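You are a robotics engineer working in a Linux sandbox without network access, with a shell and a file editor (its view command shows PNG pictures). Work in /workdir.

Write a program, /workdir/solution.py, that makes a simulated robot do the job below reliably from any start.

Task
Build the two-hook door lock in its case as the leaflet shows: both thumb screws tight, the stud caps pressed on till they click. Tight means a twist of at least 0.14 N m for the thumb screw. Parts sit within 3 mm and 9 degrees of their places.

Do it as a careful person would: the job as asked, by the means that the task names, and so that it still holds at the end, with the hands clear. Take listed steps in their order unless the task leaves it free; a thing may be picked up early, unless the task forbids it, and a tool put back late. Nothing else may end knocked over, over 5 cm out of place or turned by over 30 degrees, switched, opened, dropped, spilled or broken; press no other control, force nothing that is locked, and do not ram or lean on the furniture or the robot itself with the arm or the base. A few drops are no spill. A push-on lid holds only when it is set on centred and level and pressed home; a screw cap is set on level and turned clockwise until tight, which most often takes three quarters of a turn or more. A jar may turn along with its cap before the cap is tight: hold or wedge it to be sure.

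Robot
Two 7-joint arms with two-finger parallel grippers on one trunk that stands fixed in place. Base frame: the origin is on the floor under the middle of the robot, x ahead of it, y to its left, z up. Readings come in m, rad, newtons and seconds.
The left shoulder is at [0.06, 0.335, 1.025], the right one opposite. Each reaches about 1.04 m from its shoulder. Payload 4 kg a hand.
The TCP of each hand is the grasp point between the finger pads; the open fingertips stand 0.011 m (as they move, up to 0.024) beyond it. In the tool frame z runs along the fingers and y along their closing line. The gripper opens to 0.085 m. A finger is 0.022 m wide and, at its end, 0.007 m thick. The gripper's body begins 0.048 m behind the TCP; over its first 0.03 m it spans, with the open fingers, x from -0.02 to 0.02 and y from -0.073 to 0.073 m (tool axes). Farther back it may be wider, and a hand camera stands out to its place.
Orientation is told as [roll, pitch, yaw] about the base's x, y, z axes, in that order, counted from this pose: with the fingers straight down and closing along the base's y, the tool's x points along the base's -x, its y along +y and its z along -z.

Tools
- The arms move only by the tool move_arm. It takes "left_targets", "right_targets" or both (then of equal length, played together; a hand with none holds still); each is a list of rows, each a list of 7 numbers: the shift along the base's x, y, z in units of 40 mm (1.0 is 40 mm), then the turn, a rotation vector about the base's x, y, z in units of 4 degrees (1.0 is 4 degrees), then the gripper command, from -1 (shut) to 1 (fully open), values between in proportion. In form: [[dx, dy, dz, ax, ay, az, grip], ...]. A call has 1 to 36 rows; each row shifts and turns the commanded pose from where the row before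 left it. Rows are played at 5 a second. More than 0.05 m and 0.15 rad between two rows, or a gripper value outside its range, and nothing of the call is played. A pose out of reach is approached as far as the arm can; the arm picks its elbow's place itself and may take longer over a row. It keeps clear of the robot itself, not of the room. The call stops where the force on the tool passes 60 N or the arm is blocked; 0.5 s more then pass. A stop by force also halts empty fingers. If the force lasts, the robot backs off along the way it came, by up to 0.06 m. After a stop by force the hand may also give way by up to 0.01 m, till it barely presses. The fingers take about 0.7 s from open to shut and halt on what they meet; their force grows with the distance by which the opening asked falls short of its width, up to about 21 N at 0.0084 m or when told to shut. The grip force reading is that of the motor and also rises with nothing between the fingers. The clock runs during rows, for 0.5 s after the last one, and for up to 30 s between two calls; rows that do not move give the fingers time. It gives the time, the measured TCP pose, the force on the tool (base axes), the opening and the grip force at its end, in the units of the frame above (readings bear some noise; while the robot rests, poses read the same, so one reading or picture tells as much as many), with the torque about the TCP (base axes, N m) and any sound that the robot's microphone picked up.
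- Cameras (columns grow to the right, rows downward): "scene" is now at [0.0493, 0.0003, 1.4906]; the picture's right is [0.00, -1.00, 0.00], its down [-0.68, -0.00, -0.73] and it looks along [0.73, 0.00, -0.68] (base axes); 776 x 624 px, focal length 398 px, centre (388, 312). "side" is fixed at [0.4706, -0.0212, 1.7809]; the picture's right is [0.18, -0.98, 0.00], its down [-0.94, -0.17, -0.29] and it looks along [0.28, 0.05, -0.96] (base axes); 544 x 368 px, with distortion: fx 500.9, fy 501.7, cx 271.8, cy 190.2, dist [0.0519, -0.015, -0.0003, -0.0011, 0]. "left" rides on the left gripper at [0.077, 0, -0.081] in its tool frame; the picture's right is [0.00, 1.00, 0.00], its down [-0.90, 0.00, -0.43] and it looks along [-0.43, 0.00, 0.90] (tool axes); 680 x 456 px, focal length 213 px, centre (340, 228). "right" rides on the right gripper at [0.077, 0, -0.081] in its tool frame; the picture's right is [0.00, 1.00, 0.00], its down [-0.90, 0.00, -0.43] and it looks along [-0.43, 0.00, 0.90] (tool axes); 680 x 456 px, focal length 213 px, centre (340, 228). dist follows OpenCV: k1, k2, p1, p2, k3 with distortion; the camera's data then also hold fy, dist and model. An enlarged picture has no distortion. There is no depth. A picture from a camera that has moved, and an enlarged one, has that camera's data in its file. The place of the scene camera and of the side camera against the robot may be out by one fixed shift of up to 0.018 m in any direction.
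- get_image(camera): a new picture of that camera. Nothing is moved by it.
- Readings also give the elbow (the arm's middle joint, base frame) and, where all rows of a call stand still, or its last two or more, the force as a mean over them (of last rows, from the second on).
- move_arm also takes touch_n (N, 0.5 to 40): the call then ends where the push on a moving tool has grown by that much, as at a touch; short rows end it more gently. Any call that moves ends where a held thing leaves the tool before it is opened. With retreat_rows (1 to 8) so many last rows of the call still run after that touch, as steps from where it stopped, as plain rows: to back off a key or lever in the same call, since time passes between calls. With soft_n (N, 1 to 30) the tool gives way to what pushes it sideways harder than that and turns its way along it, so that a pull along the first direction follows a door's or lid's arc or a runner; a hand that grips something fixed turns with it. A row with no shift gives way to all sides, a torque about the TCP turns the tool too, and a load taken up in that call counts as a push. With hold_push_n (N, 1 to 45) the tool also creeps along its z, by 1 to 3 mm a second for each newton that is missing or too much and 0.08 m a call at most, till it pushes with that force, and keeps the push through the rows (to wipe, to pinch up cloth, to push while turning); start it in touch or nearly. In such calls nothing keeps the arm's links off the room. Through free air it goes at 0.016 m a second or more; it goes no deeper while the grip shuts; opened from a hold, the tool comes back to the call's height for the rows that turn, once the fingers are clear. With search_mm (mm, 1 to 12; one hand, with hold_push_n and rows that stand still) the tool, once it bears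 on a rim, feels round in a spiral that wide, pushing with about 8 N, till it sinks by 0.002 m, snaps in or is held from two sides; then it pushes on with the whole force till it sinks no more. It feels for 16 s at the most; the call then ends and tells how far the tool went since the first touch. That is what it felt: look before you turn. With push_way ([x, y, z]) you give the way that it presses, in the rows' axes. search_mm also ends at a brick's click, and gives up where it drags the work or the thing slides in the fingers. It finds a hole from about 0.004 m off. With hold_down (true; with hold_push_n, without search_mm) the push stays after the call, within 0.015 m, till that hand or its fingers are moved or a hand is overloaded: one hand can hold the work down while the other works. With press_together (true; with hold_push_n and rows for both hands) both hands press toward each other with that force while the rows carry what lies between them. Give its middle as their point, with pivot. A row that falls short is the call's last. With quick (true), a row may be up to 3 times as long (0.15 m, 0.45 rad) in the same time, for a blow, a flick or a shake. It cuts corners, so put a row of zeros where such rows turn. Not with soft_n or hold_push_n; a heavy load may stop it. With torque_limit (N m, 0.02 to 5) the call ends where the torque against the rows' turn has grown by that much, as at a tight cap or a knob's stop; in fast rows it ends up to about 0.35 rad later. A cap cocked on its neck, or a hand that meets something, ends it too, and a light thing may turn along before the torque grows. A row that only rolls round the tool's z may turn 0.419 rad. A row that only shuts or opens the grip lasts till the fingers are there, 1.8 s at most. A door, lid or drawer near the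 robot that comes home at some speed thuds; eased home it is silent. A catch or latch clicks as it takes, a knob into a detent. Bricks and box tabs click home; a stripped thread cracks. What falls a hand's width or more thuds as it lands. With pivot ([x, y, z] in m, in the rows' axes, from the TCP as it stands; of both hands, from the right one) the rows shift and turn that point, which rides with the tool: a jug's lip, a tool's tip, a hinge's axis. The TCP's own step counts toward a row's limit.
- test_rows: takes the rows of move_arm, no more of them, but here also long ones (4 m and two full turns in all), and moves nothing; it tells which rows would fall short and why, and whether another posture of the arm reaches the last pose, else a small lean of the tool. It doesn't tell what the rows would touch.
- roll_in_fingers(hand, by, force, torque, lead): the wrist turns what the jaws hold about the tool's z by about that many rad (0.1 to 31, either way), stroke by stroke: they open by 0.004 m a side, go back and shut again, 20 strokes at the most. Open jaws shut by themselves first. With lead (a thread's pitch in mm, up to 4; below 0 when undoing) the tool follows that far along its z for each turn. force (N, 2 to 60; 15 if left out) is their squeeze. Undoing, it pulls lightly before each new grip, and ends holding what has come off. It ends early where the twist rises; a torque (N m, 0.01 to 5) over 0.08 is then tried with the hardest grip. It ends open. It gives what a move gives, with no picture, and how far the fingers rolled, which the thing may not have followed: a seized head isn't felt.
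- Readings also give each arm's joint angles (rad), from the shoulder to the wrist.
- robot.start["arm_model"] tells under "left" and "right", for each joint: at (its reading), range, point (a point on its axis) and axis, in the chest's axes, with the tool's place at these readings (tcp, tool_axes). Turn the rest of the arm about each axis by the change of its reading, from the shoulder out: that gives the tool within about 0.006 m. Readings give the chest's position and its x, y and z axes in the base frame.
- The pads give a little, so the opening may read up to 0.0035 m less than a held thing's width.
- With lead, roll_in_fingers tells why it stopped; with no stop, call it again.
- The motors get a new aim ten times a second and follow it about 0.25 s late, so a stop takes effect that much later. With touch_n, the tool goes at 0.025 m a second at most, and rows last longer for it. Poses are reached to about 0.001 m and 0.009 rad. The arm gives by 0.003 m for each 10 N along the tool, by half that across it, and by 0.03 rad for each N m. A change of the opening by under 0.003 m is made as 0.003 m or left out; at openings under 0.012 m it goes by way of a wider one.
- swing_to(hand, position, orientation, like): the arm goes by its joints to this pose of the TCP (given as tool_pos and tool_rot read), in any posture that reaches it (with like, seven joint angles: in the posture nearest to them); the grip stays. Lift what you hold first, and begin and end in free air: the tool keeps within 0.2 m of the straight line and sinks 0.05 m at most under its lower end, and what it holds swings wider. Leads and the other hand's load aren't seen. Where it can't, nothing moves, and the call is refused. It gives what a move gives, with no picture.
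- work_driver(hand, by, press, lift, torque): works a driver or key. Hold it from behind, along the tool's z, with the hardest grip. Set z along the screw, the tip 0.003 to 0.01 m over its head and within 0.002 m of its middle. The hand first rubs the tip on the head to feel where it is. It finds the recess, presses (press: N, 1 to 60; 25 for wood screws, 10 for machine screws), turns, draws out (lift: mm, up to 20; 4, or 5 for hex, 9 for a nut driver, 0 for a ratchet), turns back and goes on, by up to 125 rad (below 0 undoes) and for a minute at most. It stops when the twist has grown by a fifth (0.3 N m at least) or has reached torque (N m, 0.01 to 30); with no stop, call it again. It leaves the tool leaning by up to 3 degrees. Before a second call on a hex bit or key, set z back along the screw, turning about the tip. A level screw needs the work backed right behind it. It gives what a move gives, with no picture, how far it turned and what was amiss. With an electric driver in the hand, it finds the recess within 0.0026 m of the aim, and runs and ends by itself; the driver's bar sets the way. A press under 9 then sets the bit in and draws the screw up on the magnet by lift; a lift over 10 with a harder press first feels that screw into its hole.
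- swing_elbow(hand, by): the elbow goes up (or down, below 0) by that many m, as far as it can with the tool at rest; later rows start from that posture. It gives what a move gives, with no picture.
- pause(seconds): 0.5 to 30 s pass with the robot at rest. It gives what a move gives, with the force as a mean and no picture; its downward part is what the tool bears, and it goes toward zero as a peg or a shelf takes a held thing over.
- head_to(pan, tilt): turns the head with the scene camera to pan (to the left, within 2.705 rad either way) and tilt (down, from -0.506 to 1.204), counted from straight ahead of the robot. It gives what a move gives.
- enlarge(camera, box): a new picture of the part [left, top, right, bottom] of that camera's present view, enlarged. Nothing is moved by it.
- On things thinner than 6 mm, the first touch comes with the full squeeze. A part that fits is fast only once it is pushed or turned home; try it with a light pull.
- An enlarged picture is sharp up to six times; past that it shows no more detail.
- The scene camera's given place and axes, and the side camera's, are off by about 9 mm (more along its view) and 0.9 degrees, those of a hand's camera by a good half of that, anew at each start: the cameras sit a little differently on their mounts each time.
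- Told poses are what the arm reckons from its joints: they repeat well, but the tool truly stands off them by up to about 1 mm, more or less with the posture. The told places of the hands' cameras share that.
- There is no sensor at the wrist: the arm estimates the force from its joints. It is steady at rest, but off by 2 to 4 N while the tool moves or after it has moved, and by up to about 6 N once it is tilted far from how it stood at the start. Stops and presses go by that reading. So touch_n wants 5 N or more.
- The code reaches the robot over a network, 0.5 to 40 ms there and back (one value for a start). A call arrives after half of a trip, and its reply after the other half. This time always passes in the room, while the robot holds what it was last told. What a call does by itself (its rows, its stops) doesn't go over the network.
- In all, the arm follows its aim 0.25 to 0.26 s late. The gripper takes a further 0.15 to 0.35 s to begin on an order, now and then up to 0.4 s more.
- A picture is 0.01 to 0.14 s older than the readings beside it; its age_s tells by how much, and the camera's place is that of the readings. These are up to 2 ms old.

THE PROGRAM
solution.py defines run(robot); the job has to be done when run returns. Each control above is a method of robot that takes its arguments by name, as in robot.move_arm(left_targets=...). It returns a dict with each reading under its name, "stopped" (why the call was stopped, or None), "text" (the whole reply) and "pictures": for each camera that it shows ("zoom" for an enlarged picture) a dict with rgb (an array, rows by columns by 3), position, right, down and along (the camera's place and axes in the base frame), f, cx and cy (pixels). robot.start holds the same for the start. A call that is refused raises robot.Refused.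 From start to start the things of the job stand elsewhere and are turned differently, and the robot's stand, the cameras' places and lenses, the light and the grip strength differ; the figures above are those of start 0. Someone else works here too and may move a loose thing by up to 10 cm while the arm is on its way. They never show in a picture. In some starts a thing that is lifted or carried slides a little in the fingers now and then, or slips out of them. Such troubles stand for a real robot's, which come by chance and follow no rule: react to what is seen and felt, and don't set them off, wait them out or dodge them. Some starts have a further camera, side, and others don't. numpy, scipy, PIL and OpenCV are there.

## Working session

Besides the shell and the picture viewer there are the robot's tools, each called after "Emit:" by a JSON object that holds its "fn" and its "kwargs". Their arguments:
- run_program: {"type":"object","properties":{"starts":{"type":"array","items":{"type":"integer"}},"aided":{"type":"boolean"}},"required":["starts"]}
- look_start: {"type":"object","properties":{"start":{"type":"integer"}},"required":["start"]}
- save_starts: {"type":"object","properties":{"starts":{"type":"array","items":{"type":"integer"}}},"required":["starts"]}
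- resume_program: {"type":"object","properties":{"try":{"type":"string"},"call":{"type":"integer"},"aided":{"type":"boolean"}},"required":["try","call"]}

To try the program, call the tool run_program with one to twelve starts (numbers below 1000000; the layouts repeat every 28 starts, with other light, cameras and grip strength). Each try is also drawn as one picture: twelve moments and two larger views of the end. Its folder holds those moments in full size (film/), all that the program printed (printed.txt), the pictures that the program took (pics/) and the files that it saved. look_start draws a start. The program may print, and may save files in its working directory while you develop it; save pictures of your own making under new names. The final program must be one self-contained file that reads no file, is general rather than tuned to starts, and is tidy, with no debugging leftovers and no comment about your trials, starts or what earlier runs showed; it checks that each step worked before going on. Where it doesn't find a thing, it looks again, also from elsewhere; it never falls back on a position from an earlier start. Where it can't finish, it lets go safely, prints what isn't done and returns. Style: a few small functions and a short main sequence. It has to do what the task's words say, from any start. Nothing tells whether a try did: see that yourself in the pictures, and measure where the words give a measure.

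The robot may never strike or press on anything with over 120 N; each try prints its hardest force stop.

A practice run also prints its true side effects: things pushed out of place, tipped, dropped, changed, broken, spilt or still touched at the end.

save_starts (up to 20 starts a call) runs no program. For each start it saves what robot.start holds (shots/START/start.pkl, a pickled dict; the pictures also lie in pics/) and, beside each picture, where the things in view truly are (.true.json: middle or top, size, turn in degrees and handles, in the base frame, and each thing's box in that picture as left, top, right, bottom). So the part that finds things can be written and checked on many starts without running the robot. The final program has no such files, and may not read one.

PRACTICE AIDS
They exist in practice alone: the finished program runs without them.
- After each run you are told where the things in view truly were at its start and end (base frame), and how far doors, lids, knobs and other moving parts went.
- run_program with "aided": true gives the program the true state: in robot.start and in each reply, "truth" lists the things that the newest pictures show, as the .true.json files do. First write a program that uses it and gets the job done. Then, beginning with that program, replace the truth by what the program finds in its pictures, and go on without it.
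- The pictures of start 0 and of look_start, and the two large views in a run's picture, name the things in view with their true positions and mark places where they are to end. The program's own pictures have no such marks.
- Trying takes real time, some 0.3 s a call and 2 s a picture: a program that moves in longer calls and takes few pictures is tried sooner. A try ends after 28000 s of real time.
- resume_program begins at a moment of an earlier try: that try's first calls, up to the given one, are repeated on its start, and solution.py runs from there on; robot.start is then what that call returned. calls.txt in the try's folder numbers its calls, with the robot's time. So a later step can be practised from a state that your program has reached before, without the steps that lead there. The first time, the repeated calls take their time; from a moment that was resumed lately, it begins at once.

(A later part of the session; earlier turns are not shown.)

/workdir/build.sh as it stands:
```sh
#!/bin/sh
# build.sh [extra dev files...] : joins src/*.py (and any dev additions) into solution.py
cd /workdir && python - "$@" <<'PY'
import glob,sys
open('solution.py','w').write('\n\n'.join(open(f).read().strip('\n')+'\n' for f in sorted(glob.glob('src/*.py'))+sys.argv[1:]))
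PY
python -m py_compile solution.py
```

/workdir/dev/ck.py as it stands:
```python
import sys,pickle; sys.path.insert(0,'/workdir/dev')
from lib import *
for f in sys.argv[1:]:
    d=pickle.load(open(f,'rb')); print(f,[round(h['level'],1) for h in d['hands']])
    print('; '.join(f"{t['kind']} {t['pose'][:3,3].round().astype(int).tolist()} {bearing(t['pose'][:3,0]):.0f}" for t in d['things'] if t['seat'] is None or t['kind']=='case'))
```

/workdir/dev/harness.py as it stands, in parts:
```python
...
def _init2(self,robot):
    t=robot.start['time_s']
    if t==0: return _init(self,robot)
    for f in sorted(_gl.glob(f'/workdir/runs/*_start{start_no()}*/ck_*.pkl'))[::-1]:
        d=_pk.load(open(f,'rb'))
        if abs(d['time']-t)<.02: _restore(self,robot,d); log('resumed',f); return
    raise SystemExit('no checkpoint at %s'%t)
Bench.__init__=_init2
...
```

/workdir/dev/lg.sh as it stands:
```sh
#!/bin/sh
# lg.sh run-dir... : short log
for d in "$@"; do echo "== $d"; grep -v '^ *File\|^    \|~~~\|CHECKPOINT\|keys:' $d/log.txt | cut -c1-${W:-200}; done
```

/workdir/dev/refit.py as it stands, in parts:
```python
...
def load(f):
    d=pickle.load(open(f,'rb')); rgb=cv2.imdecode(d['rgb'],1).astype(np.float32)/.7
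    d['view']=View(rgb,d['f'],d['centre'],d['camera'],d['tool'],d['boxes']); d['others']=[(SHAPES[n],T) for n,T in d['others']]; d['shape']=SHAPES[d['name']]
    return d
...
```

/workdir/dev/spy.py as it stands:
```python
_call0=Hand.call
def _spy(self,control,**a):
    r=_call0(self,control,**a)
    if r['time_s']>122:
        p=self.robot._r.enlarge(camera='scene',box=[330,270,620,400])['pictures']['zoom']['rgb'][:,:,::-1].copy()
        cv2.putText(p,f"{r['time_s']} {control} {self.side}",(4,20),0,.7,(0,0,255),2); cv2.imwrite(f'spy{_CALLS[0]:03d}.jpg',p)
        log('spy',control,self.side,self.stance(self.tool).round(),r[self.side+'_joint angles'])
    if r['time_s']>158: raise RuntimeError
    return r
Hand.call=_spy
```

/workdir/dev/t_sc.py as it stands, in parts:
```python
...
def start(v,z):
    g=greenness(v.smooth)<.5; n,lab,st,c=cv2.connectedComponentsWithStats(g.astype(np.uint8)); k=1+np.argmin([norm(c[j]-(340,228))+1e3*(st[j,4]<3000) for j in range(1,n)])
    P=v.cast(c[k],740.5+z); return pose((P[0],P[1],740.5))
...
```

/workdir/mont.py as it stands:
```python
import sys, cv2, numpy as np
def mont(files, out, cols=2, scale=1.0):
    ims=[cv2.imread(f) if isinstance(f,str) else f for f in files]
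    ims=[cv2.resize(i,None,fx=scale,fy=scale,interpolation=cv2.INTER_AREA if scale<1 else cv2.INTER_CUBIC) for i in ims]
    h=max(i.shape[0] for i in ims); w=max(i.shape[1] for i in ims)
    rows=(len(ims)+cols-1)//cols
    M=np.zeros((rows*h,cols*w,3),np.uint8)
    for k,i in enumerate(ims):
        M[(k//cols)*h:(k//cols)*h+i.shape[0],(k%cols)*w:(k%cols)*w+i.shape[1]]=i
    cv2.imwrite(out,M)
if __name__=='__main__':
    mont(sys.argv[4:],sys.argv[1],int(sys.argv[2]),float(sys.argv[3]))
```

```bash
cd /workdir; python - <<'E'
import pickle,glob
for f in sorted(glob.glob('runs/012_start1/ck_*.pkl'))[:4]:
    d=pickle.load(open(f,'rb')); print(f,d['time'],d['calls'])
E
sed -n 36,76p runs/012_start1/calls.txt | cut -c1-200; cat runs/013_start1/calls.txt | tail -3 | cut -c1-200; W=170 dev/lg.sh runs/012_start1 | head -40
```

```text
runs/012_start1/ck_0039.pkl 54.9 39
runs/012_start1/ck_0094.pkl 184.8 94
runs/012_start1/ck_0122.pkl 232.4 122
runs/012_start1/ck_0145.pkl 272.9 145
36 54.9 s enlarge
37 55.0 s enlarge
38 55.0 s enlarge
39 55.0 s enlarge
40 71.8 s move_arm
41 73.5 s move_arm
42 76.6 s swing_to
43 80.1 s move_arm
44 80.1 s enlarge
45 81.5 s move_arm
46 82.9 s move_arm
47 84.2 s move_arm
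48 85.6 s move_arm
49 87.3 s move_arm
50 88.9 s move_arm
51 90.2 s move_arm
52 98.1 s swing_to
53 101.2 s move_arm
54 101.3 s enlarge
55 102.9 s move_arm
56 105.1 s move_arm
57 106.4 s move_arm
58 108.2 s move_arm
59 109.5 s move_arm
60 116.3 s swing_to
61 119.8 s move_arm
62 119.9 s enlarge
63 121.3 s move_arm
64 122.6 s move_arm
65 124.0 s move_arm
66 125.5 s move_arm
67 127.1 s move_arm
68 128.4 s move_arm
69 132.5 s swing_to
70 136.7 s move_arm
71 136.7 s enlarge
72 138.3 s move_arm
73 140.6 s move_arm
74 141.7 s move_arm
75 143.5 s move_arm
76 145.2 s move_arm
37 55.0 s enlarge
38 55.0 s enlarge
39 55.0 s enlarge
== runs/012_start1
8s c1 o0   ELBOW [0.2042, 0.4171, 1.41] [0.2303, -0.511, 1.3641]
55s c39 o0 PICK guide [599.9   8.9 740. ] [  0.    0.  169.8]
80s c44 o1    fit locate guide 0.78 [0.5 0.5 0.2 0.  0.  1.3]
89s c50 o1   picked left 18 open 18.0 cost 2.9 stance [600.   9. 801.  81.   0.   0.] goal [570. 340. 740.] [0. 0. 0.]
101s c54 o2    fit locate_in_hand guide 0.86 [-0.4 -0.8  0.   0.  -0.   0.3]
101s c54 o2    and locate_in_hand guide 0.84 [-0.3 -1.4 -0.9  0.6 -0.   0.4]
108s c58 o2 PICK faceplate [529.6 -99.1 740. ] [ -0.   -0.  -98.8]
120s c62 o3    fit locate faceplate 0.93 [-0.3  0.8  0.1  0.   0.   0.1]
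127s c67 o3   picked left 4 open 3.6 cost 6.1 stance [512. -95. 802.  81.   0.  -0.] goal [690. 360. 740.] [ 0.  0. 30.]
137s c71 o4    fit locate_in_hand faceplate 0.87 [-0.2 -0.1 -0.  -0.   0.   0. ]
137s c71 o4    and locate_in_hand faceplate 0.87 [ 0.4  0.3 -4.2  1.2 -1.9  0.1]
144s c75 o4 PICK case [689.8 -90.3 740. ] [  0.    0.  -85.6]
159s c82 o5    fit locate case 0.67 [-0.1  0.8 -0.1  0.   0.   0. ]
165s c86 o5   picked right 62 open 62.0 cost 3.8 stance [690. -89. 794. -86.   0.   0.] goal [550.  50. 740.] [ 0.  0. 90.]
179s c90 o6    fit locate_in_hand case 0.63 [ 0.1  0.4  0.1  0.1 -0.1 -0. ]
179s c90 o6    and locate_in_hand case 0.64 [ 0.1  0.4  0.4  0.3 -0.2 -0. ]
185s c94 o6 PICK plunger [673.8 375.8 740. ] [  0.   0. 137.]
206s c101 o7    fit locate plunger 0.47 [-0.5 -0.4 -0.   0.   0.  -0.7]
212s c105 o7   picked left 12 open 12.0 cost 1.4 stance [672. 374. 805. 226.  -0.  -0.] goal [570.2  21.1 743. ] [ 0.  0. 90.]
216s c107 o8    fit locate_in_hand plunger 0.70 [-0.2  0.2  0.1 -0.   0.2 -0.7]
216s c107 o8    and locate_in_hand plunger 0.68 [-0.5  0.2 -0.3 -0.1  1.1 -0.6]
216s c108 o9    fit locate_lock case 0.40 [-6.  -0.4  1.1 -0.  -0.   0.3]
224s c114 o9    trimmed plunger [-0.21  0.64  8.69 -0.05  0.15 -0.14] [-0.9 -1.8  3.3]
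225s c115 o9    touch plunger [-0.06  1.17  8.69  0.01  0.04 -0.14] [-1.3 -1.5  1.3]
227s c116 o9    press plunger [-0.25  0.57 -0.71  0.01  0.21 -0.37] [-1.4 -2.2  7.4]
231s c120 o10    fit locate_lock case 0.55 [ 0.4  0.  -0.8 -0.1  0.  -2.7]
231s c121 o11    fit fit_part plunger 0.66 [ 0.5  0.4 -0.6 -0.1  0.5  2.2]
231s c121 o11 verify plunger [ 0.42 -0.47 -0.58  0.45  0.11  2.2 ] 0.66
231s c121 o11    and fit_part plunger 0.64 [ 0.8  0.4 -0.  -0.   0.   2.2]
231s c121 o11 seat plunger [ 0.45 -0.75 -0.02  0.    0.    2.17] 0.64
232s c122 o11 PICK detent [646.9 203.1 740. ] [  0.    0.  116.2]
242s c126 o12    fit locate detent 0.81 [-0.5  0.7  0.3  0.   0.  -0.9]
249s c131 o12   picked left 18 open 18.0 cost 1.4 stance [647. 204. 805. 115.   0.  -0.] goal [556.4  78.2 743. ] [ -0.   -0.  -92.4]
262s c135 o13    fit locate_in_hand detent 0.67 [-0.3 -0.2  0.1  0.  -0.1 -0.6]
262s c135 o13    and locate_in_hand detent 0.65 [-0.1 -0.   0.3  0.2 -0.  -0.8]
262s c136 o14    fit locate_lock case 0.70 [-0.5  0.2 -0.2 -0.1  0.   0. ]
264s c137 o14    trimmed detent [0.11 0.09 6.82 0.12 0.1  0.05] [ 0.6 -0.5  0. ]
265s c138 o14    touch detent [ 0.17 -0.01  1.11  0.12 -0.01  0.05] [-1.   0.3  1.1]
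267s c139 o14    press detent [ 0.08 -0.3   1.11 -0.05 -0.01  0.05] [-4.8  1.9 12.2]
```

```bash
cd /workdir; python - <<'E'
s=open('dev/harness.py').read()
s=s.replace("""        if abs(d['time']-t)<.02: _restore""","""        if abs(d['time']-t)<.6 and np.allclose([h['tool'][:2,3] for h in d['hands']],[1000*np.array(robot.start[s+'_tool_pos'][:2]) for s in('left','right')],atol=.5): _restore""")
s=s.replace("""        d=_pk.load(open(f,'rb'))
        if abs""","""        d=_pk.load(open(f,'rb'))
        if 'left_tool_pos' not in robot.start: robot.start.update(robot.pause(seconds=.5))
        if abs""")
open('dev/harness.py','w').write(s)
E
sed -i 's/>158/>146/' dev/spy.py; ./build.sh dev/harness.py dev/spy.py
```

```text
(no output)
```

Emit:
{"fn": "resume_program", "kwargs": {"try": "012_start1", "call": 39}}

```text
start 1: the program ran to its end; ended at 147 s after 54 calls; force stops 0; side effects: none; picture: runs/014_start1/film.png
truly, at the start (base frame, m): lock case middle [0.689, -0.089, 0.754], turned -86.0 degrees; lock hook middle [0.532, 0.236, 0.748], turned 54.0 degrees; guide block middle [0.808, 0.047, 0.748], turned 85.0 degrees; lock hook middle [0.645, 0.084, 0.748], turned 36.0 degrees; guide block middle [0.6, 0.009, 0.748], turned -9.0 degrees; drive hub middle [0.721, 0.093, 0.748], turned -179.0 degrees; strike plunger middle [0.673, 0.375, 0.745], turned 137.0 degrees; detent block middle [0.646, 0.204, 0.747], turned 115.0 degrees; drive bar middle [0.707, 0.23, 0.753], turned -88.0 degrees; faceplate middle [0.524, -0.097, 0.749], turned -99.0 degrees; lock cover middle [0.784, 0.232, 0.764], turned -88.0 degrees; square spindle middle [0.785, -0.355, 0.765], turned -90.0 degrees; backplate middle [0.754, -0.459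, 0.744], turned -1.0 degrees; key cylinder middle [0.779, -0.034, 0.751], turned 39.0 degrees; thumb lever middle [0.552, -0.352, 0.748], turned 51.0 degrees; pull handle middle [0.644, -0.321, 0.761], turned -84.0 degrees
truly, at the end (base frame, m): lock case middle [0.689, -0.089, 0.754], turned -86.0 degrees; lock hook middle [0.532, 0.236, 0.748], turned 54.0 degrees; guide block middle [0.808, 0.047, 0.748], turned 85.0 degrees; lock hook middle [0.645, 0.084, 0.748], turned 36.0 degrees; guide block middle [0.57, 0.34, 0.748], turned -180.0 degrees; drive hub middle [0.721, 0.093, 0.748], turned -179.0 degrees; strike plunger middle [0.673, 0.375, 0.745], turned 137.0 degrees; detent block middle [0.646, 0.204, 0.747], turned 115.0 degrees; drive bar middle [0.707, 0.23, 0.753], turned -88.0 degrees; faceplate middle [0.692, 0.356, 0.749], turned 30.0 degrees; lock cover middle [0.784, 0.232, 0.764], turned -88.0 degrees; square spindle middle [0.785, -0.355, 0.765], turned -90.0 degrees; backplate middle [0.754, -0.459, 0.744], turned -1.0 degrees; key cylinder middle [0.779, -0.034, 0.751], turned 39.0 degrees; thumb lever middle [0.552, -0.352, 0.748], turned 51.0 degrees; pull handle middle [0.644, -0.321, 0.761], turned -84.0 degrees
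EXC , **{self.side + "_targets": rows[k:k + 36]}, **options)["stopped"]
               ~~~~~~~~~^^^^^^^^^^^^^^^^^^^^^^^^^^^^^^^^^^^^^^^^^^^^^^^^^^^^^^^^^^^^^^^^^^^
  File "solution.py", line 1530, in _spy
    if r['time_s']>146: raise RuntimeError
                        ^^^^^^^^^^^^^^^^^^
RuntimeError
```

```bash
cd /workdir; ls runs/014_start1; W=200 dev/lg.sh runs/014_start1 | tail -18; python mont.py tmp/m.png 2 0.8 $(ls runs/014_start1/spy*.jpg | sed -n '4,9p')
```

```text
calls.txt
ck_0039.pkl
f001.pkl
f002.pkl
f003.pkl
f004.pkl
f005.pkl
film
film.png
log.txt
o001.jpg
o002.jpg
o003.jpg
o004.jpg
o005.jpg
pics
printed.txt
solution.py
spy069.jpg
spy070.jpg
spy071.jpg
spy072.jpg
spy073.jpg
spy074.jpg
spy075.jpg
spy076.jpg
spy077.jpg
spy078.jpg
spy080.jpg
spy081.jpg
124s c69 o4 spy move_arm left [699. 345. 773. 210.  -0.   0.] [0.07, 1.049, 0.229, 1.038, -0.229, 1.077, -0.367]
126s c70 o4 spy move_arm left [699. 345. 766. 210.  -0.   0.] [0.07, 1.059, 0.227, 1.042, -0.229, 1.063, -0.367]
127s c71 o4 spy move_arm left [699. 345. 766. 210.  -0.   0.] [0.07, 1.059, 0.227, 1.042, -0.229, 1.063, -0.367]
129s c72 o4 spy move_arm left [699. 344. 811. 210.  -0.   0.] [0.072, 1.0, 0.232, 1.014, -0.216, 1.147, -0.375]
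129s c72 o4 PICK case [689.8 -90.3 740. ] [  0.    0.  -85.6]
131s c73 o4 spy move_arm left [660. 344. 823. 210.  -0.   0.] [0.086, 0.895, 0.23, 1.204, -0.208, 1.063, -0.36]
133s c74 o4 spy swing_to left [660. 345. 824. 166.  -0.  -0.] [-0.003, 0.892, 0.044, 1.199, -0.035, 1.054, 0.29]
136s c75 o4 spy move_arm left [ 500.  449. 1000.  180.    0.    0.] [-0.19, 0.384, 0.112, 1.531, -0.045, 1.223, 0.309]
137s c76 o4 spy move_arm right [ 500. -450. 1001. -180.    0.   -0.] [-0.246, 0.389, 0.033, 1.518, -0.016, 1.236, 0.284]
140s c77 o4 spy swing_to right [ 501. -450. 1001. -121.    0.    0.] [-0.48, 0.412, -0.314, 1.508, 0.133, 1.243, 1.171]
144s c78 o4 spy move_arm right [690. -92. 804. -85.   0.   0.] [0.239, 1.136, -0.377, 0.784, 0.356, 1.269, 1.134]
144s c79 o5    fit locate case 0.68 [-0.2  0.7 -0.1  0.   0.  -0. ]
146s c80 o5 spy move_arm right [689. -89. 769. -85.   0.   0.] [0.243, 1.175, -0.368, 0.812, 0.363, 1.203, 1.124]
147s c81 o5 spy move_arm right [690. -89. 769. -85.   0.   0.] [0.244, 1.178, -0.368, 0.803, 0.363, 1.206, 1.126]
147s c81 o5 Traceback (most recent call last):
RuntimeError

147s c81 o5 END real 135 cpu 6
```

View /workdir/tmp/m.png

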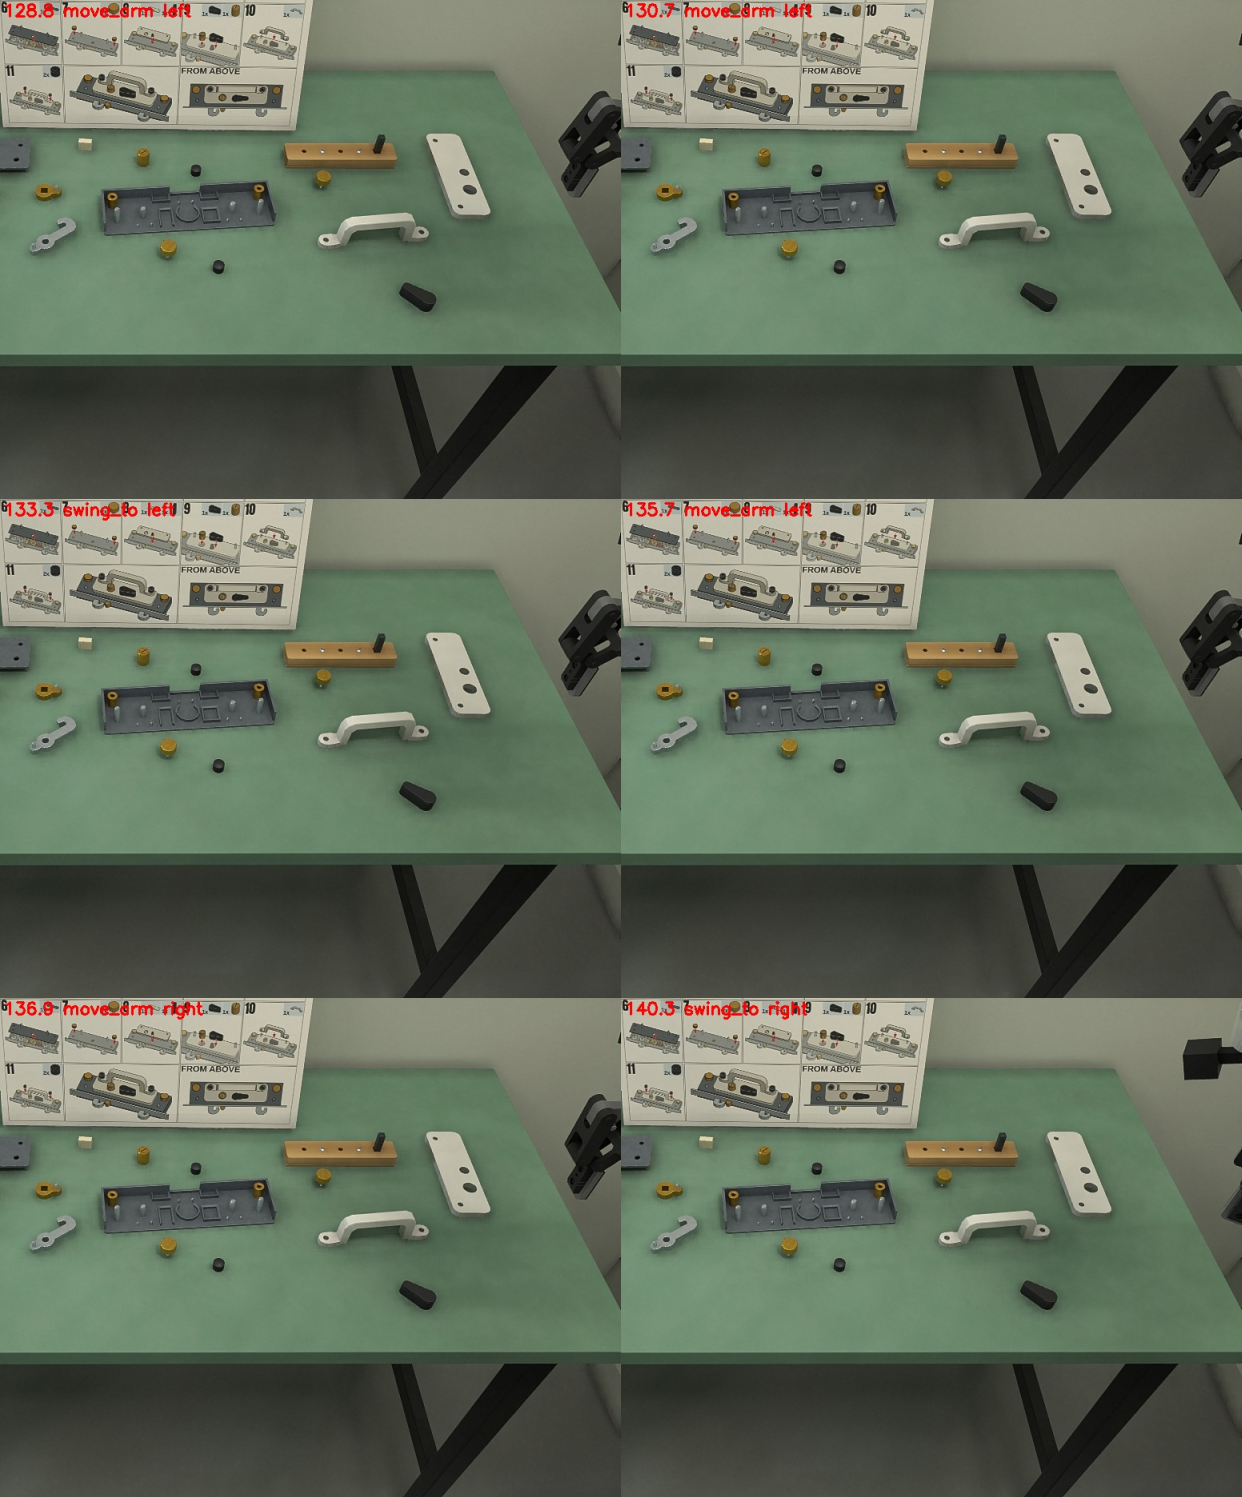

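```bash
cd /workdir; W=190 dev/lg.sh runs/012_start2 | grep -v 'and \|ELBOW' | tail -42; W=190 dev/lg.sh runs/012_start4 | grep -i 'trouble\|text:\|rolled' 
```

```text
474s c241 o42 verify bar [ 0.01 -0.97  1.    0.04  0.19 -0.14] 0.82
474s c241 o42 seat bar [-0.31 -1.    0.05 -0.    0.04 -0.14] 0.74
475s c242 o42 PICK faceplate [ 542.2 -128.2  740. ] [ -0.   -0.  -91.3]
490s c246 o43    fit locate faceplate 0.51 [-6.1  0.2  0.   0.   0.  -0.2]
506s c252 o43   picked right 4 open 3.6 cost 1.4 stance [ 518. -128.  805.  -92.   -0.    0.] goal [ 712.2 -143.1  743. ] [ 0.   0.  89.5]
519s c257 o45    fit locate_lock case 0.69 [-0.6  0.4 -0.5  0.2  0.1  0.1]
527s c263 o45    trimmed faceplate [-0.63  0.02 29.5  -0.36  0.08  0.02] [ 0.4  0.1 -1. ]
530s c264 o45    touch faceplate [ 0.01  0.08 13.83 -0.25  0.19  0.02] [ 1.8 -0.5 -0.1]
532s c265 o45    press faceplate [-0.07 -0.73 13.16 -0.48  0.25 -0.09] [-0.1 -1.9 10.2]
548s c266 o45   text: move_arm the right tool went since the first touch: [-0.0018, -0.0025, -0.0006]
548s c266 o45    search faceplate [-3.    1.18 12.67 -0.42  0.36  0.71] [2.9 1.9 6.6]
551s c270 o47    fit locate_lock case 0.72 [ 0.1  0.1  0.7  0.   0.  -0.1]
552s c271 o47    trimmed faceplate [-0.15  0.09 29.87  0.04 -0.01 -0.05] [ 0.   0.6 -1.1]
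555s c272 o47    touch faceplate [-0.14  0.49 12.07  0.04  0.4  -0.1 ] [0.3 1.2 0. ]
557s c273 o47    press faceplate [ 0.06 -0.83 11.6  -0.18  0.11 -0.25] [-1.   0.3 10.2]
574s c274 o47   text: move_arm the right tool went since the first touch: [-0.0004, -0.0008, -0.0004]
574s c274 o47    search faceplate [-0.61 -0.73 10.84 -0.35 -0.   -0.8 ] [4.  3.2 4.7]
574s c274 o47 TROUBLE the faceplate does not go in
628s c311 o48 PICK faceplate [610.8 -70.2 740. ] [  0.    0.  -89.9]
643s c315 o49    fit locate faceplate 0.95 [-0.8  1.1  0.1  0.   0.  -0.1]
660s c321 o49   picked right 4 open 3.6 cost 1.4 stance [592. -69. 805. -90.   0.  -0.] goal [ 711.7 -142.7  743. ] [ 0.   0.  89.5]
673s c326 o51    fit locate_lock case 0.68 [-0.8 -0.2 -1.1  0.2  0.1 -0.2]
680s c331 o51    trimmed faceplate [ 0.13 -0.12 30.41  0.1  -0.03 -0.05] [ 1.  -0.4 -2. ]
684s c332 o51    touch faceplate [ 0.01 -0.22  1.11  0.1   0.03 -0.05] [ 1.  -0.3  0.4]
686s c333 o51    press faceplate [ 0.14 -0.61  0.95 -0.07 -0.03 -0.05] [-1.8 -1.9 10.3]
691s c337 o52    fit locate_lock case 0.74 [0.5 0.1 0.7 0.1 0.  0. ]
691s c338 o53    fit fit_part faceplate 0.94 [ 0.1  0.4  0.5  0.3  0.1 -0.1]
691s c338 o53 verify faceplate [ 0.42 -0.06  0.48  0.05 -0.3  -0.08] 0.94
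691s c338 o53 seat faceplate [ 0.39 -0.05  0.01 -0.   -0.01 -0.07] 0.93
692s c339 o53 PICK cover [755.7 199.1 748.2] [ -3.6  -1.9 -88.4]
716s c346 o54    fit locate cover 0.88 [-2.1  0.8 -1.3  0.3  0.   0.1]
735s c351 o54 TROUBLE the fingers did not close on the cover
738s c353 o54   text: move_arm stopped in row 3 (left hand): the held thing left the tool; the commanded pose is now the measured one
738s c353 o54 TROUBLE the left arm was stopped
760s c378 o54 PICK cover [752.3 199.  747.8] [ -2.1  -2.7 -89.2]
776s c383 o55    fit locate cover 0.88 [-1.7  1.5 -0.7 -0.2  0.5 -0.1]
781s c386 o55 TROUBLE the fingers did not close on the cover
782s c387 o55   text: move_arm stopped in row 3 (left hand): the held thing left the tool; the commanded pose is now the measured one
782s c387 o55 Traceback (most recent call last):
<run_path>.Trouble: the left arm was stopped

782s c387 o55 END real 1365 cpu 34
206s c110 o12   text: move_arm the right tool went since the first touch: [0.0, 0.0, 0.0001]
469s c262 o45 TROUBLE the faceplate is not where it was
681s c356 o58   text: roll_in_fingers fingers rolled: 15.359 | strokes: 6
681s c356 o58 rolled [567.9  -34.4  792.16] 29.7 None [-0.18, -0.21, 0.04]
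752s c357 o58   text: roll_in_fingers fingers rolled: 15.708 | strokes: 6
752s c357 o58 rolled [568.2  -34.1  790.46] 29.1 None [-0.04, -0.42, 0.01]
801s c358 o58   text: roll_in_fingers fingers rolled: 6.51 | strokes: 5 | stopped: the twist at the wrist rose to the torque asked for
801s c358 o58 rolled [568.5  -34.6  789.96] 29.7 the twist at the wrist rose to the torque asked for [-0.15, -0.49, -0.07]
901s c381 o63   text: roll_in_fingers fingers rolled: 15.882 | strokes: 6
901s c381 o63 rolled [ 567.8  -226.5   791.29] 29.7 None [-0.04, -0.3, -0.19]
972s c382 o63   text: roll_in_fingers fingers rolled: 15.708 | strokes: 6
972s c382 o63 rolled [ 568.   -226.5   789.69] 29.7 None [-0.02, -0.15, -0.11]
1020s c383 o63   text: roll_in_fingers fingers rolled: 6.301 | strokes: 5 | stopped: the twist at the wrist rose to the torque asked for
1020s c383 o63 rolled [ 568.   -226.9   789.19] 29.7 the twist at the wrist rose to the torque asked for [-0.09, -0.38, -0.03]
1280s c523 o93   text: move_arm heard: snap
1297s c524 o93   text: move_arm the right tool went since the first touch: [0.0, 0.0, 0.0001]
1298s c525 o93   text: move_arm heard: pop
1310s c535 o95   text: move_arm heard: snap
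1326s c536 o95   text: move_arm the right tool went since the first touch: [0.0, 0.0001, 0.0]
1326s c536 o95 TROUBLE the cap does not go in
1336s c539 o95   text: swing_to heard: pop
1410s c588 o99   text: move_arm the right tool went since the first touch: [0.0006, -0.0005, -0.0001]
1434s c596 o101   text: move_arm the right tool went since the first touch: [-0.0002, -0.0001, 0.0003]
1434s c596 o101 TROUBLE the cap does not go in
1522s c652 o105   text: move_arm heard: snap
1576s c678 o110   text: move_arm heard: snap
```

```bash
cd /workdir; python mont.py tmp/m.png 2 0.9 runs/012_start2/o054.jpg runs/012_start2/o055.jpg runs/012_start2/o043.jpg runs/012_start2/o047.jpg; python dev/ck.py runs/012_start2/ck_0339.pkl; ls runs/012_start2/pics | tail -30
```

```text
runs/012_start2/ck_0339.pkl [np.float64(-0.6), np.float64(-0.3)]
case [700, -143, 740] 89; cover [756, 199, 748] -88; lever [543, -338, 740] 70; screw [795, -153, 740] -0; rack [752, 94, 740] 79; handle [594, -400, 740] 95; screw [642, -415, 740] -0; cap [806, -245, 740] -0; backplate [723, -394, 740] -86; stand [785, -406, 740] 90; spindle [785, -456, 744] 89; cylinder [826, -532, 740] 108; cap [672, -503, 740] 0
406_zoom.json
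406_zoom.png
407_zoom.json
407_zoom.png
409_zoom.json
409_zoom.png
410_zoom.json
410_zoom.png
411_zoom.json
411_zoom.png
412_zoom.json
412_zoom.png
415_zoom.json
415_zoom.png
416_zoom.json
416_zoom.png
417_zoom.json
417_zoom.png
418_zoom.json
418_zoom.png
420_zoom.json
420_zoom.png
421_zoom.json
421_zoom.png
422_zoom.json
422_zoom.png
423_zoom.json
423_zoom.png
429_zoom.json
429_zoom.png
```

View /workdir/tmp/m.png

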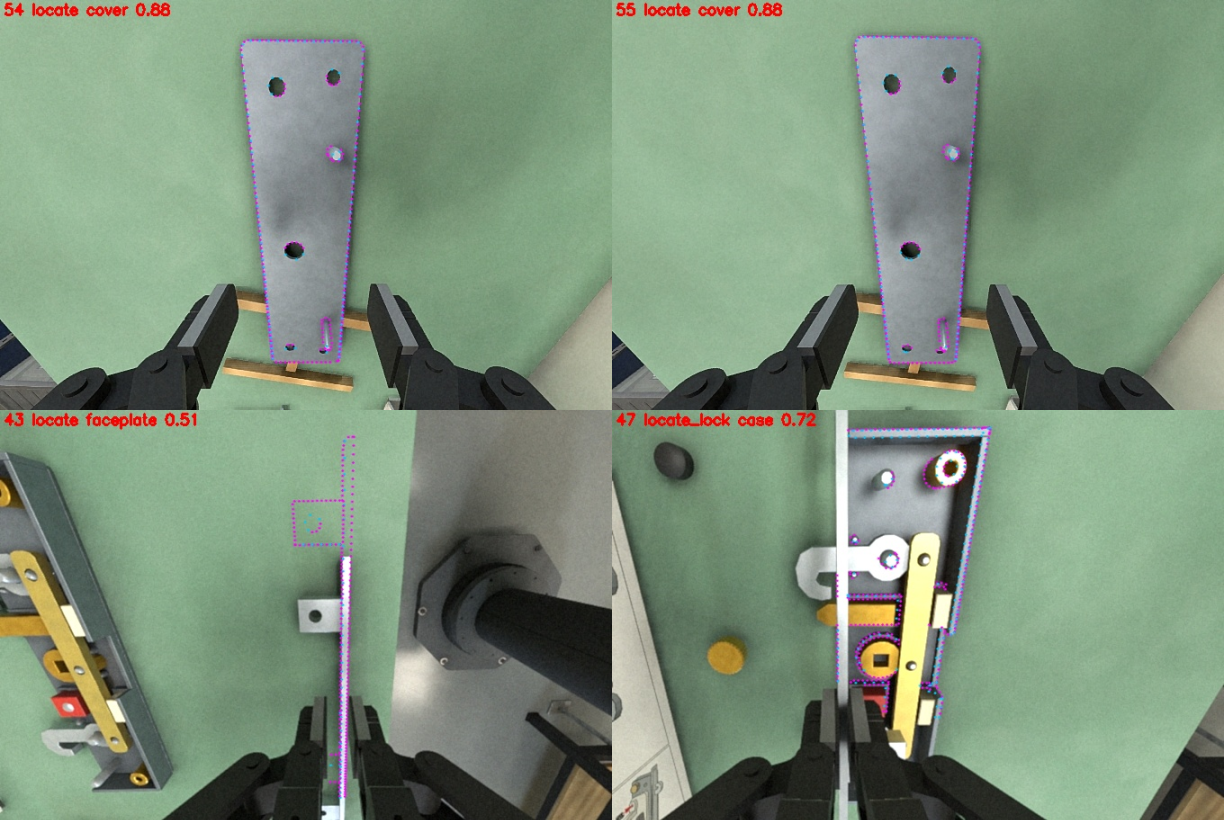

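```bash
cd /workdir; W=150 dev/lg.sh runs/012_start3 | tail -n +231 | grep -v ' and \|fit fit_part\| seat ' | cut -d' ' -f4-; grep -h 'keys:' runs/012_start4/log.txt | cut -d' ' -f4- | sort | uniq | cut -c1-200 | tail -12; python - <<'E'
import pickle
s=pickle.load(open('/workdir/shots/0/start.pkl','rb'))
m=s['arm_model']['left']
print(type(m)); 
for k,v in (m.items() if isinstance(m,dict) else enumerate(m)):
    if isinstance(v,list) and v and isinstance(v[0],dict):
        for j in v: print(j)
    else: print(k,v)
print([j['range'] for j in s['arm_model']['right']['joints']])
E
```

```text
   fit locate_in_hand spindle 0.55 [-0.  -0.1 -0.  -0.1  0.5 -0.1]
   fit locate_lock cover 0.88 [-0.   0.5  0.3  0.   0.   0.3]
   trimmed spindle [-0.16  0.38 33.5   0.4   0.06  0.15] [-0.5  0.6 -0.9]
   touch spindle [ 0.06 -0.07 -0.1   0.4   0.06  0.15] [-0.9  1.3  0.4]
   fit locate_lock cover 0.90 [-0.3 -0.1  0.2  0.  -0.  -0. ]
verify spindle [0.18 0.06 0.21 0.58 0.25 0.07] 0.73
PICK lever [ 605.8 -308.1  740. ] [ 0.   0.  78.7]
   fit locate lever 0.66 [ 0.5 -0.2  0.1  0.   0.  -0.6]
  picked right 19 open 18.8 cost 1.4 stance [ 606. -308.  803. -282.    0.   -0.] goal [605.    1.5 773. ] [  0.    0.  101.3]
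   fit locate_in_hand lever 0.77 [ 0.1 -0.4  0.1  0.2  0.1  0.4]
   fit locate_lock cover 0.93 [-0.2 -0.3  0.1 -0.  -0.  -0.1]
   trimmed lever [ 0.22  0.13 17.05 -0.04 -0.2  -0.04] [ 1.8 -0.8 -1.4]
   touch lever [ 0.26 -0.19  0.05 -0.04 -0.2  -0.04] [-0.3  0.8  1.4]
   fit locate_lock cover 0.92 [ 0.2 -0.1  0.   0.  -0.  -0.1]
verify lever [ 0.73 -0.34  0.26 -0.12 -0.58  0.75] 0.84
PICK cylinder [ 578.2 -240.5  740. ] [ 0.   0.  47.5]
   fit locate cylinder 0.64 [-0.2 -0.8 -0.2  0.   0.  -1.2]
   fit locate cylinder 0.65 [-0.2 -0.8 -0.2  0.   0.   3.2]
  picked right 17 open 16.8 cost 1.4 stance [ 578. -241.  810. -129.   -0.    0.] goal [609.4 -30.7 764. ] [  0.    0.  100.5]
   fit locate_in_hand cylinder 0.62 [ 0.4 -0.2 -0.1 -0.1 -0.2  0.5]
   fit locate_lock cover 0.89 [ 0.2  0.   0.2 -0.  -0.  -0. ]
   trimmed cylinder [-0.24  0.01 12.93 -0.13  0.13 -0.05] [-1.9  0.3 -1.7]
   touch cylinder [-0.15 -0.79 -0.48 -0.06  0.23 -0.05] [-0.7  0.8 -0.2]
   fit locate_lock cover 0.89 [-0.1  0.1  0.   0.   0.   0. ]
verify cylinder [ 0.11 -1.46 -0.61 -0.35  0.62  1.27] 0.72
PICK handle [ 763.3 -372.2  740. ] [ 0.   0.  88.9]
   fit locate handle 0.80 [ 0.6 -0.8 -0.   0.   0.   0. ]
  picked right 14 open 14.0 cost 2.4 stance [ 764. -372.  828. -271.    0.   -0.] goal [582.7  -3.2 773. ] [  0.    0.  100.4]
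   fit locate_in_hand handle 0.69 [-0.   0.  -0.1 -0.1  0.2 -0.1]
   fit locate_lock cover 0.93 [-0.2  0.1 -0.2 -0.  -0.  -0. ]
   trimmed handle [ 0.18  0.26 20.17  0.13 -0.21  0.09] [-0.4 -0.1 -2.9]
   touch handle [-0.26 -0.5   0.07  0.07  0.25 -0.03] [-0.8 -0.2  2.8]
   fit locate_lock cover 0.76 [ 0.1 -0.3 -0.3 -0.1 -0.  -0.1]
verify handle [ 0.52 -0.02 -0.05  0.75 -0.25  0.93] 0.54
PICK cap [ 549.9 -147.3  740. ] [ 0.  0. -0.]
   fit locate cap 0.91 [ 0.7 -0.6  0.   0.   0.   0.1]
  picked right 14 open 14.0 cost 1.4 stance [ 550. -148.  802. -150.    0.   -0.] goal [593.7 -64.4 781. ] [ 0.   0.  70.4]
   fit locate_in_hand cap 0.70 [ 0.  -0.5  0.1 -0.  -0.   0.1]
   fit locate_lock cover 0.82 [-0.1  0.4  0.2  0.  -0.   0.1]
   trimmed cap [-0.21  0.   12.04 -0.15 -0.09  0.01] [ 0.6  1.6 -0.2]
   touch cap [-0.46 -0.26  0.94 -0.15 -0.09  0.01] [0.9 1.2 0.1]
  text: move_arm heard: snap
   press cap [-0.48 -0.14 -1.96 -0.33  0.03  0.01] [-8.8 -6.6 29.2]
   fit locate_lock cover 0.84 [-0.1  0.2  0.1  0.  -0.  -0. ]
verify cap [-0.33 -0.74  0.44  0.04  0.04  0.01] 0.88
PICK cap [ 854.2 -184.6  740. ] [0.  0.  0.1]
   fit locate cap 0.86 [-0.3 -0.4 -0.   0.   0.   0.1]
  picked right 14 open 14.0 cost 7.1 stance [ 841. -185.  804. -180.   30.   -0.] goal [571.1  58.2 781. ] [  0.    0.  -49.5]
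   fit locate_in_hand cap 0.71 [ 0.2 -0.2  0.2  0.  -0.1 -0.2]
   fit locate_lock cover 0.88 [ 0.  -0.4 -0.7  0.   0.   0.1]
   trimmed cap [-0.28  0.02 12.06 -0.07  0.26 -0.07] [ 4.6  0.2 -1.9]
   touch cap [-0.09 -0.01  1.36 -0.07  0.26 -0.07] [ 2.4 -1.1  0.5]
  text: move_arm heard: snap
   press cap [-0.32 -0.35 -0.55 -0.73  0.8  -0.53] [-6.5 -6.8 28.6]
   fit locate_lock cover 0.83 [ 0.2 -0.1 -0.2  0.1  0.   0. ]
verify cap [-0.07 -0.38  0.37  0.13 -0.2   0.1 ] 0.96
END real 2188 cpu 47
  keys: {'fingers rolled': 15.359, 'strokes': 6}
  keys: {'fingers rolled': 15.708, 'strokes': 6}
  keys: {'fingers rolled': 15.882, 'strokes': 6}
  keys: {'fingers rolled': 6.301, 'strokes': 5}
  keys: {'fingers rolled': 6.51, 'strokes': 5}
  keys: {'heard': 'pop'}
  keys: {'heard': 'snap'}
  keys: {'the right tool went since the first touch': [-0.0002, -0.0001, 0.0003]}
  keys: {'the right tool went since the first touch': [0.0, 0.0, 0.0001]}
  keys: {'the right tool went since the first touch': [0.0, 0.0001, 0.0]}
  keys: {'the right tool went since the first touch': [0.0006, -0.0005, -0.0001]}
<class 'dict'>
at [-0.08186, 0.31137, -0.69848, 1.50482, 0.20176, 1.39783, 2.51362]
range [[-3.05433, 3.05433], [-2.19911, 2.19911], [-3.05433, 3.05433], [0.03491, 2.53073], [-3.05433, 3.05433], [-2.04204, 2.04204], [-3.05433, 3.05433]]
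point [[0.06, 0.33, -0.1284], [0.0596, 0.3354, 0.0], [0.1233, 0.347, 0.2003], [0.184, 0.3471, 0.4018], [0.3468, 0.2213, 0.3673], [0.4312, 0.1599, 0.3492], [0.4312, 0.1598, 0.1817]]
axis [[0.0, 0.0, -1.0], [-0.0817, 0.9967, 0.0], [0.3053, 0.025, 0.9519], [0.5475, 0.8133, -0.197], [0.7976, -0.5784, -0.1714], [0.5871, 0.8095, 0.0004], [0.0007, -0.0001, -1.0]]
slides [False, False, False, False, False, False, False]
tcp [0.4313, 0.1598, 0.0397]
tool_axes [[-1.0, -0.0004, -0.0007], [-0.0004, 1.0, -0.0001], [0.0007, -0.0001, -1.0]]Traceback (most recent call last):
  File "<stdin>", line 9, in <module>
KeyError: 'joints'
```

```bash
cd /workdir; python mont.py tmp/m.png 2 0.8 runs/014_start1/spy081.jpg runs/014_start1/o005.jpg runs/012_start1/o005.jpg runs/012_start1/o003.jpg
```

```text
(no output)
```

View /workdir/tmp/m.png

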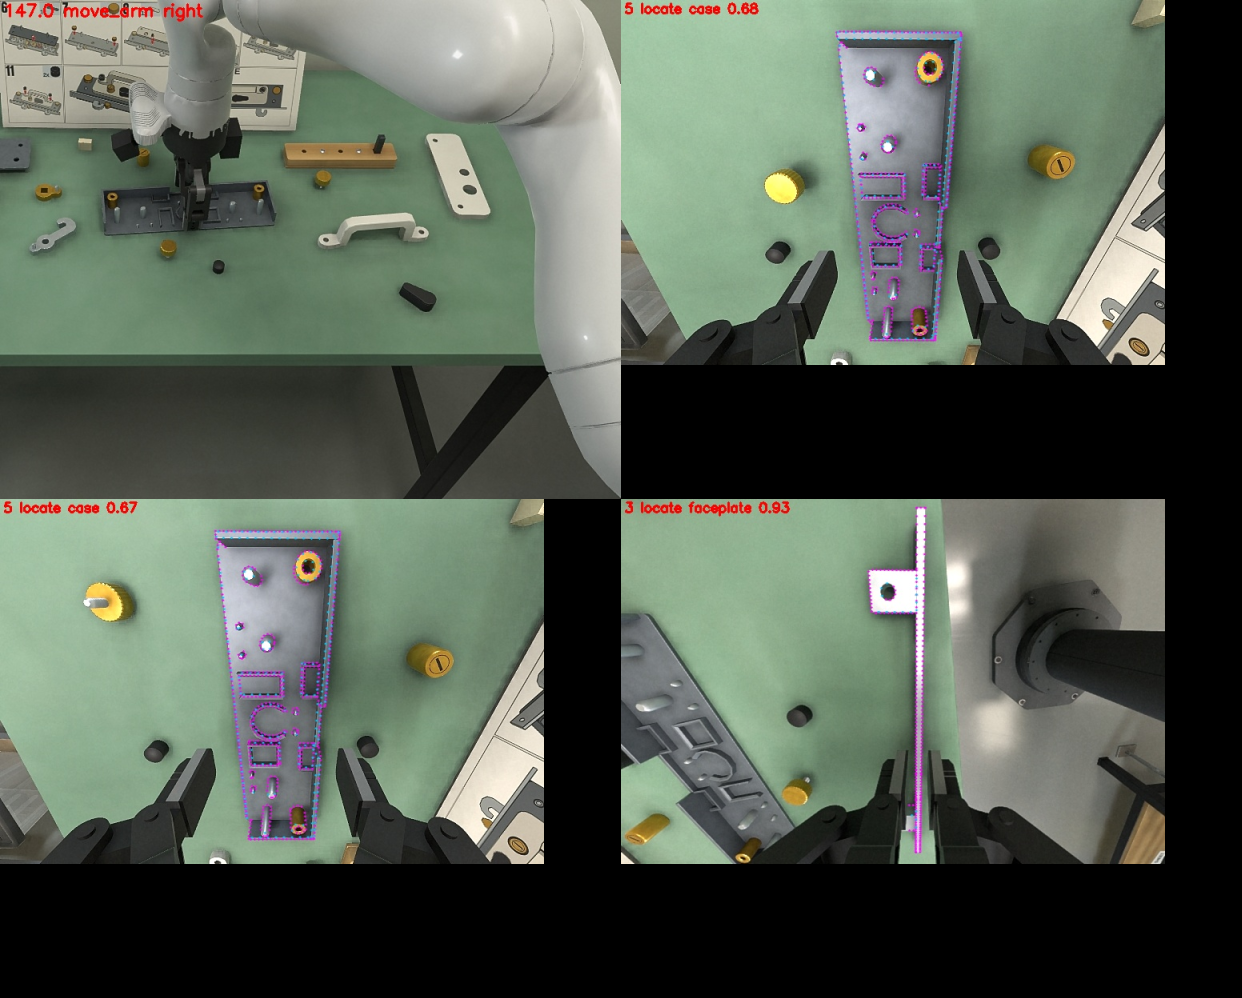

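```bash
cd /workdir; paste <(sed -n 40,84p runs/012_start1/calls.txt) <(sed -n 40,84p runs/014_start1/calls.txt); diff runs/012_start1/solution.py runs/014_start1/solution.py | head -60; W=170 dev/lg.sh runs/014_start1 | head -14
```

```text
40 71.8 s move_arm	40 60.7 s move_arm
41 73.5 s move_arm	41 62.3 s move_arm
42 76.6 s swing_to	42 65.4 s swing_to
43 80.1 s move_arm	43 68.9 s move_arm
44 80.1 s enlarge	44 69.0 s enlarge
45 81.5 s move_arm	45 70.4 s move_arm
46 82.9 s move_arm	46 71.7 s move_arm
47 84.2 s move_arm	47 73.5 s move_arm
48 85.6 s move_arm	48 75.0 s move_arm
49 87.3 s move_arm	49 76.3 s move_arm
50 88.9 s move_arm	50 84.2 s swing_to
51 90.2 s move_arm	51 87.4 s move_arm
52 98.1 s swing_to	52 87.4 s enlarge
53 101.2 s move_arm	53 89.0 s move_arm
54 101.3 s enlarge	54 90.9 s move_arm
55 102.9 s move_arm	55 92.5 s move_arm
56 105.1 s move_arm	56 94.2 s move_arm
57 106.4 s move_arm	57 95.8 s move_arm
58 108.2 s move_arm	58 102.7 s swing_to
59 109.5 s move_arm	59 106.5 s move_arm
60 116.3 s swing_to	60 106.5 s enlarge
61 119.8 s move_arm	61 107.9 s move_arm
62 119.9 s enlarge	62 109.2 s move_arm
63 121.3 s move_arm	63 110.8 s move_arm
64 122.6 s move_arm	64 112.3 s move_arm
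65 124.0 s move_arm	65 113.7 s move_arm
66 125.5 s move_arm	66 117.8 s swing_to
67 127.1 s move_arm	67 121.9 s move_arm
68 128.4 s move_arm	68 122.0 s enlarge
69 132.5 s swing_to	69 123.6 s move_arm
70 136.7 s move_arm	70 123.7 s enlarge
71 136.7 s enlarge	71 125.8 s move_arm
72 138.3 s move_arm	72 125.9 s enlarge
73 140.6 s move_arm	73 127.0 s move_arm
74 141.7 s move_arm	74 127.1 s enlarge
75 143.5 s move_arm	75 128.8 s move_arm
76 145.2 s move_arm	76 128.9 s enlarge
77 147.9 s swing_to	77 130.7 s move_arm
78 150.4 s move_arm	78 130.7 s enlarge
79 151.6 s move_arm	79 133.3 s swing_to
80 154.9 s swing_to	80 133.4 s enlarge
81 158.6 s move_arm	81 135.7 s move_arm
82 158.6 s enlarge	82 135.8 s enlarge
83 160.1 s move_arm	83 136.9 s move_arm
84 161.4 s move_arm	84 137.0 s enlarge
1505c1505,1506
<         if abs(d['time']-t)<.02: _restore(self,robot,d); log('resumed',f); return
---
>         if 'left_tool_pos' not in robot.start: robot.start.update(robot.pause(seconds=.5))
>         if abs(d['time']-t)<.6 and np.allclose([h['tool'][:2,3] for h in d['hands']],[1000*np.array(robot.start[s+'_tool_pos'][:2]) for s in('left','right')],atol=.5): _restore(self,robot,d); log('resumed',f); return
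1519a1521,1532
> 
> 
> _call0=Hand.call
> def _spy(self,control,**a):
>     r=_call0(self,control,**a)
>     if r['time_s']>122:
>         p=self.robot._r.enlarge(camera='scene',box=[330,270,620,400])['pictures']['zoom']['rgb'][:,:,::-1].copy()
>         cv2.putText(p,f"{r['time_s']} {control} {self.side}",(4,20),0,.7,(0,0,255),2); cv2.imwrite(f'spy{_CALLS[0]:03d}.jpg',p)
>         log('spy',control,self.side,self.stance(self.tool).round(),r[self.side+'_joint angles'])
>     if r['time_s']>146: raise RuntimeError
>     return r
> Hand.call=_spy
== runs/014_start1
55s c39 o0 resumed /workdir/runs/012_start1/ck_0039.pkl
55s c39 o0 PICK guide [599.9   8.9 740. ] [  0.    0.  169.8]
69s c44 o1    fit locate guide 0.79 [0.5 0.5 0.2 0.  0.  1.5]
75s c48 o1   picked left 18 open 18.0 cost 2.9 stance [600.  10. 802.  81.  -0.   0.] goal [570. 340. 740.] [0. 0. 0.]
87s c52 o2    fit locate_in_hand guide 0.87 [-0.4 -0.5  0.   0.  -0.   0.1]
87s c52 o2    and locate_in_hand guide 0.86 [-0.3 -1.3 -1.3  0.9 -0.   0.1]
94s c56 o2 PICK faceplate [529.6 -99.1 740. ] [ -0.   -0.  -98.8]
106s c60 o3    fit locate faceplate 0.94 [-0.3  0.8  0.   0.   0.   0.1]
112s c64 o3   picked left 4 open 3.6 cost 6.1 stance [511. -95. 801.  81.   0.   0.] goal [690. 360. 740.] [ 0.  0. 30.]
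122s c68 o4    fit locate_in_hand faceplate 0.87 [-0.1 -0.   0.   0.1 -0.   0. ]
122s c68 o4    and locate_in_hand faceplate 0.86 [ 0.4  0.3 -4.3  1.4 -2.3  0. ]
124s c69 o4 spy move_arm left [699. 345. 773. 210.  -0.   0.] [0.07, 1.049, 0.229, 1.038, -0.229, 1.077, -0.367]
126s c70 o4 spy move_arm left [699. 345. 766. 210.  -0.   0.] [0.07, 1.059, 0.227, 1.042, -0.229, 1.063, -0.367]
```

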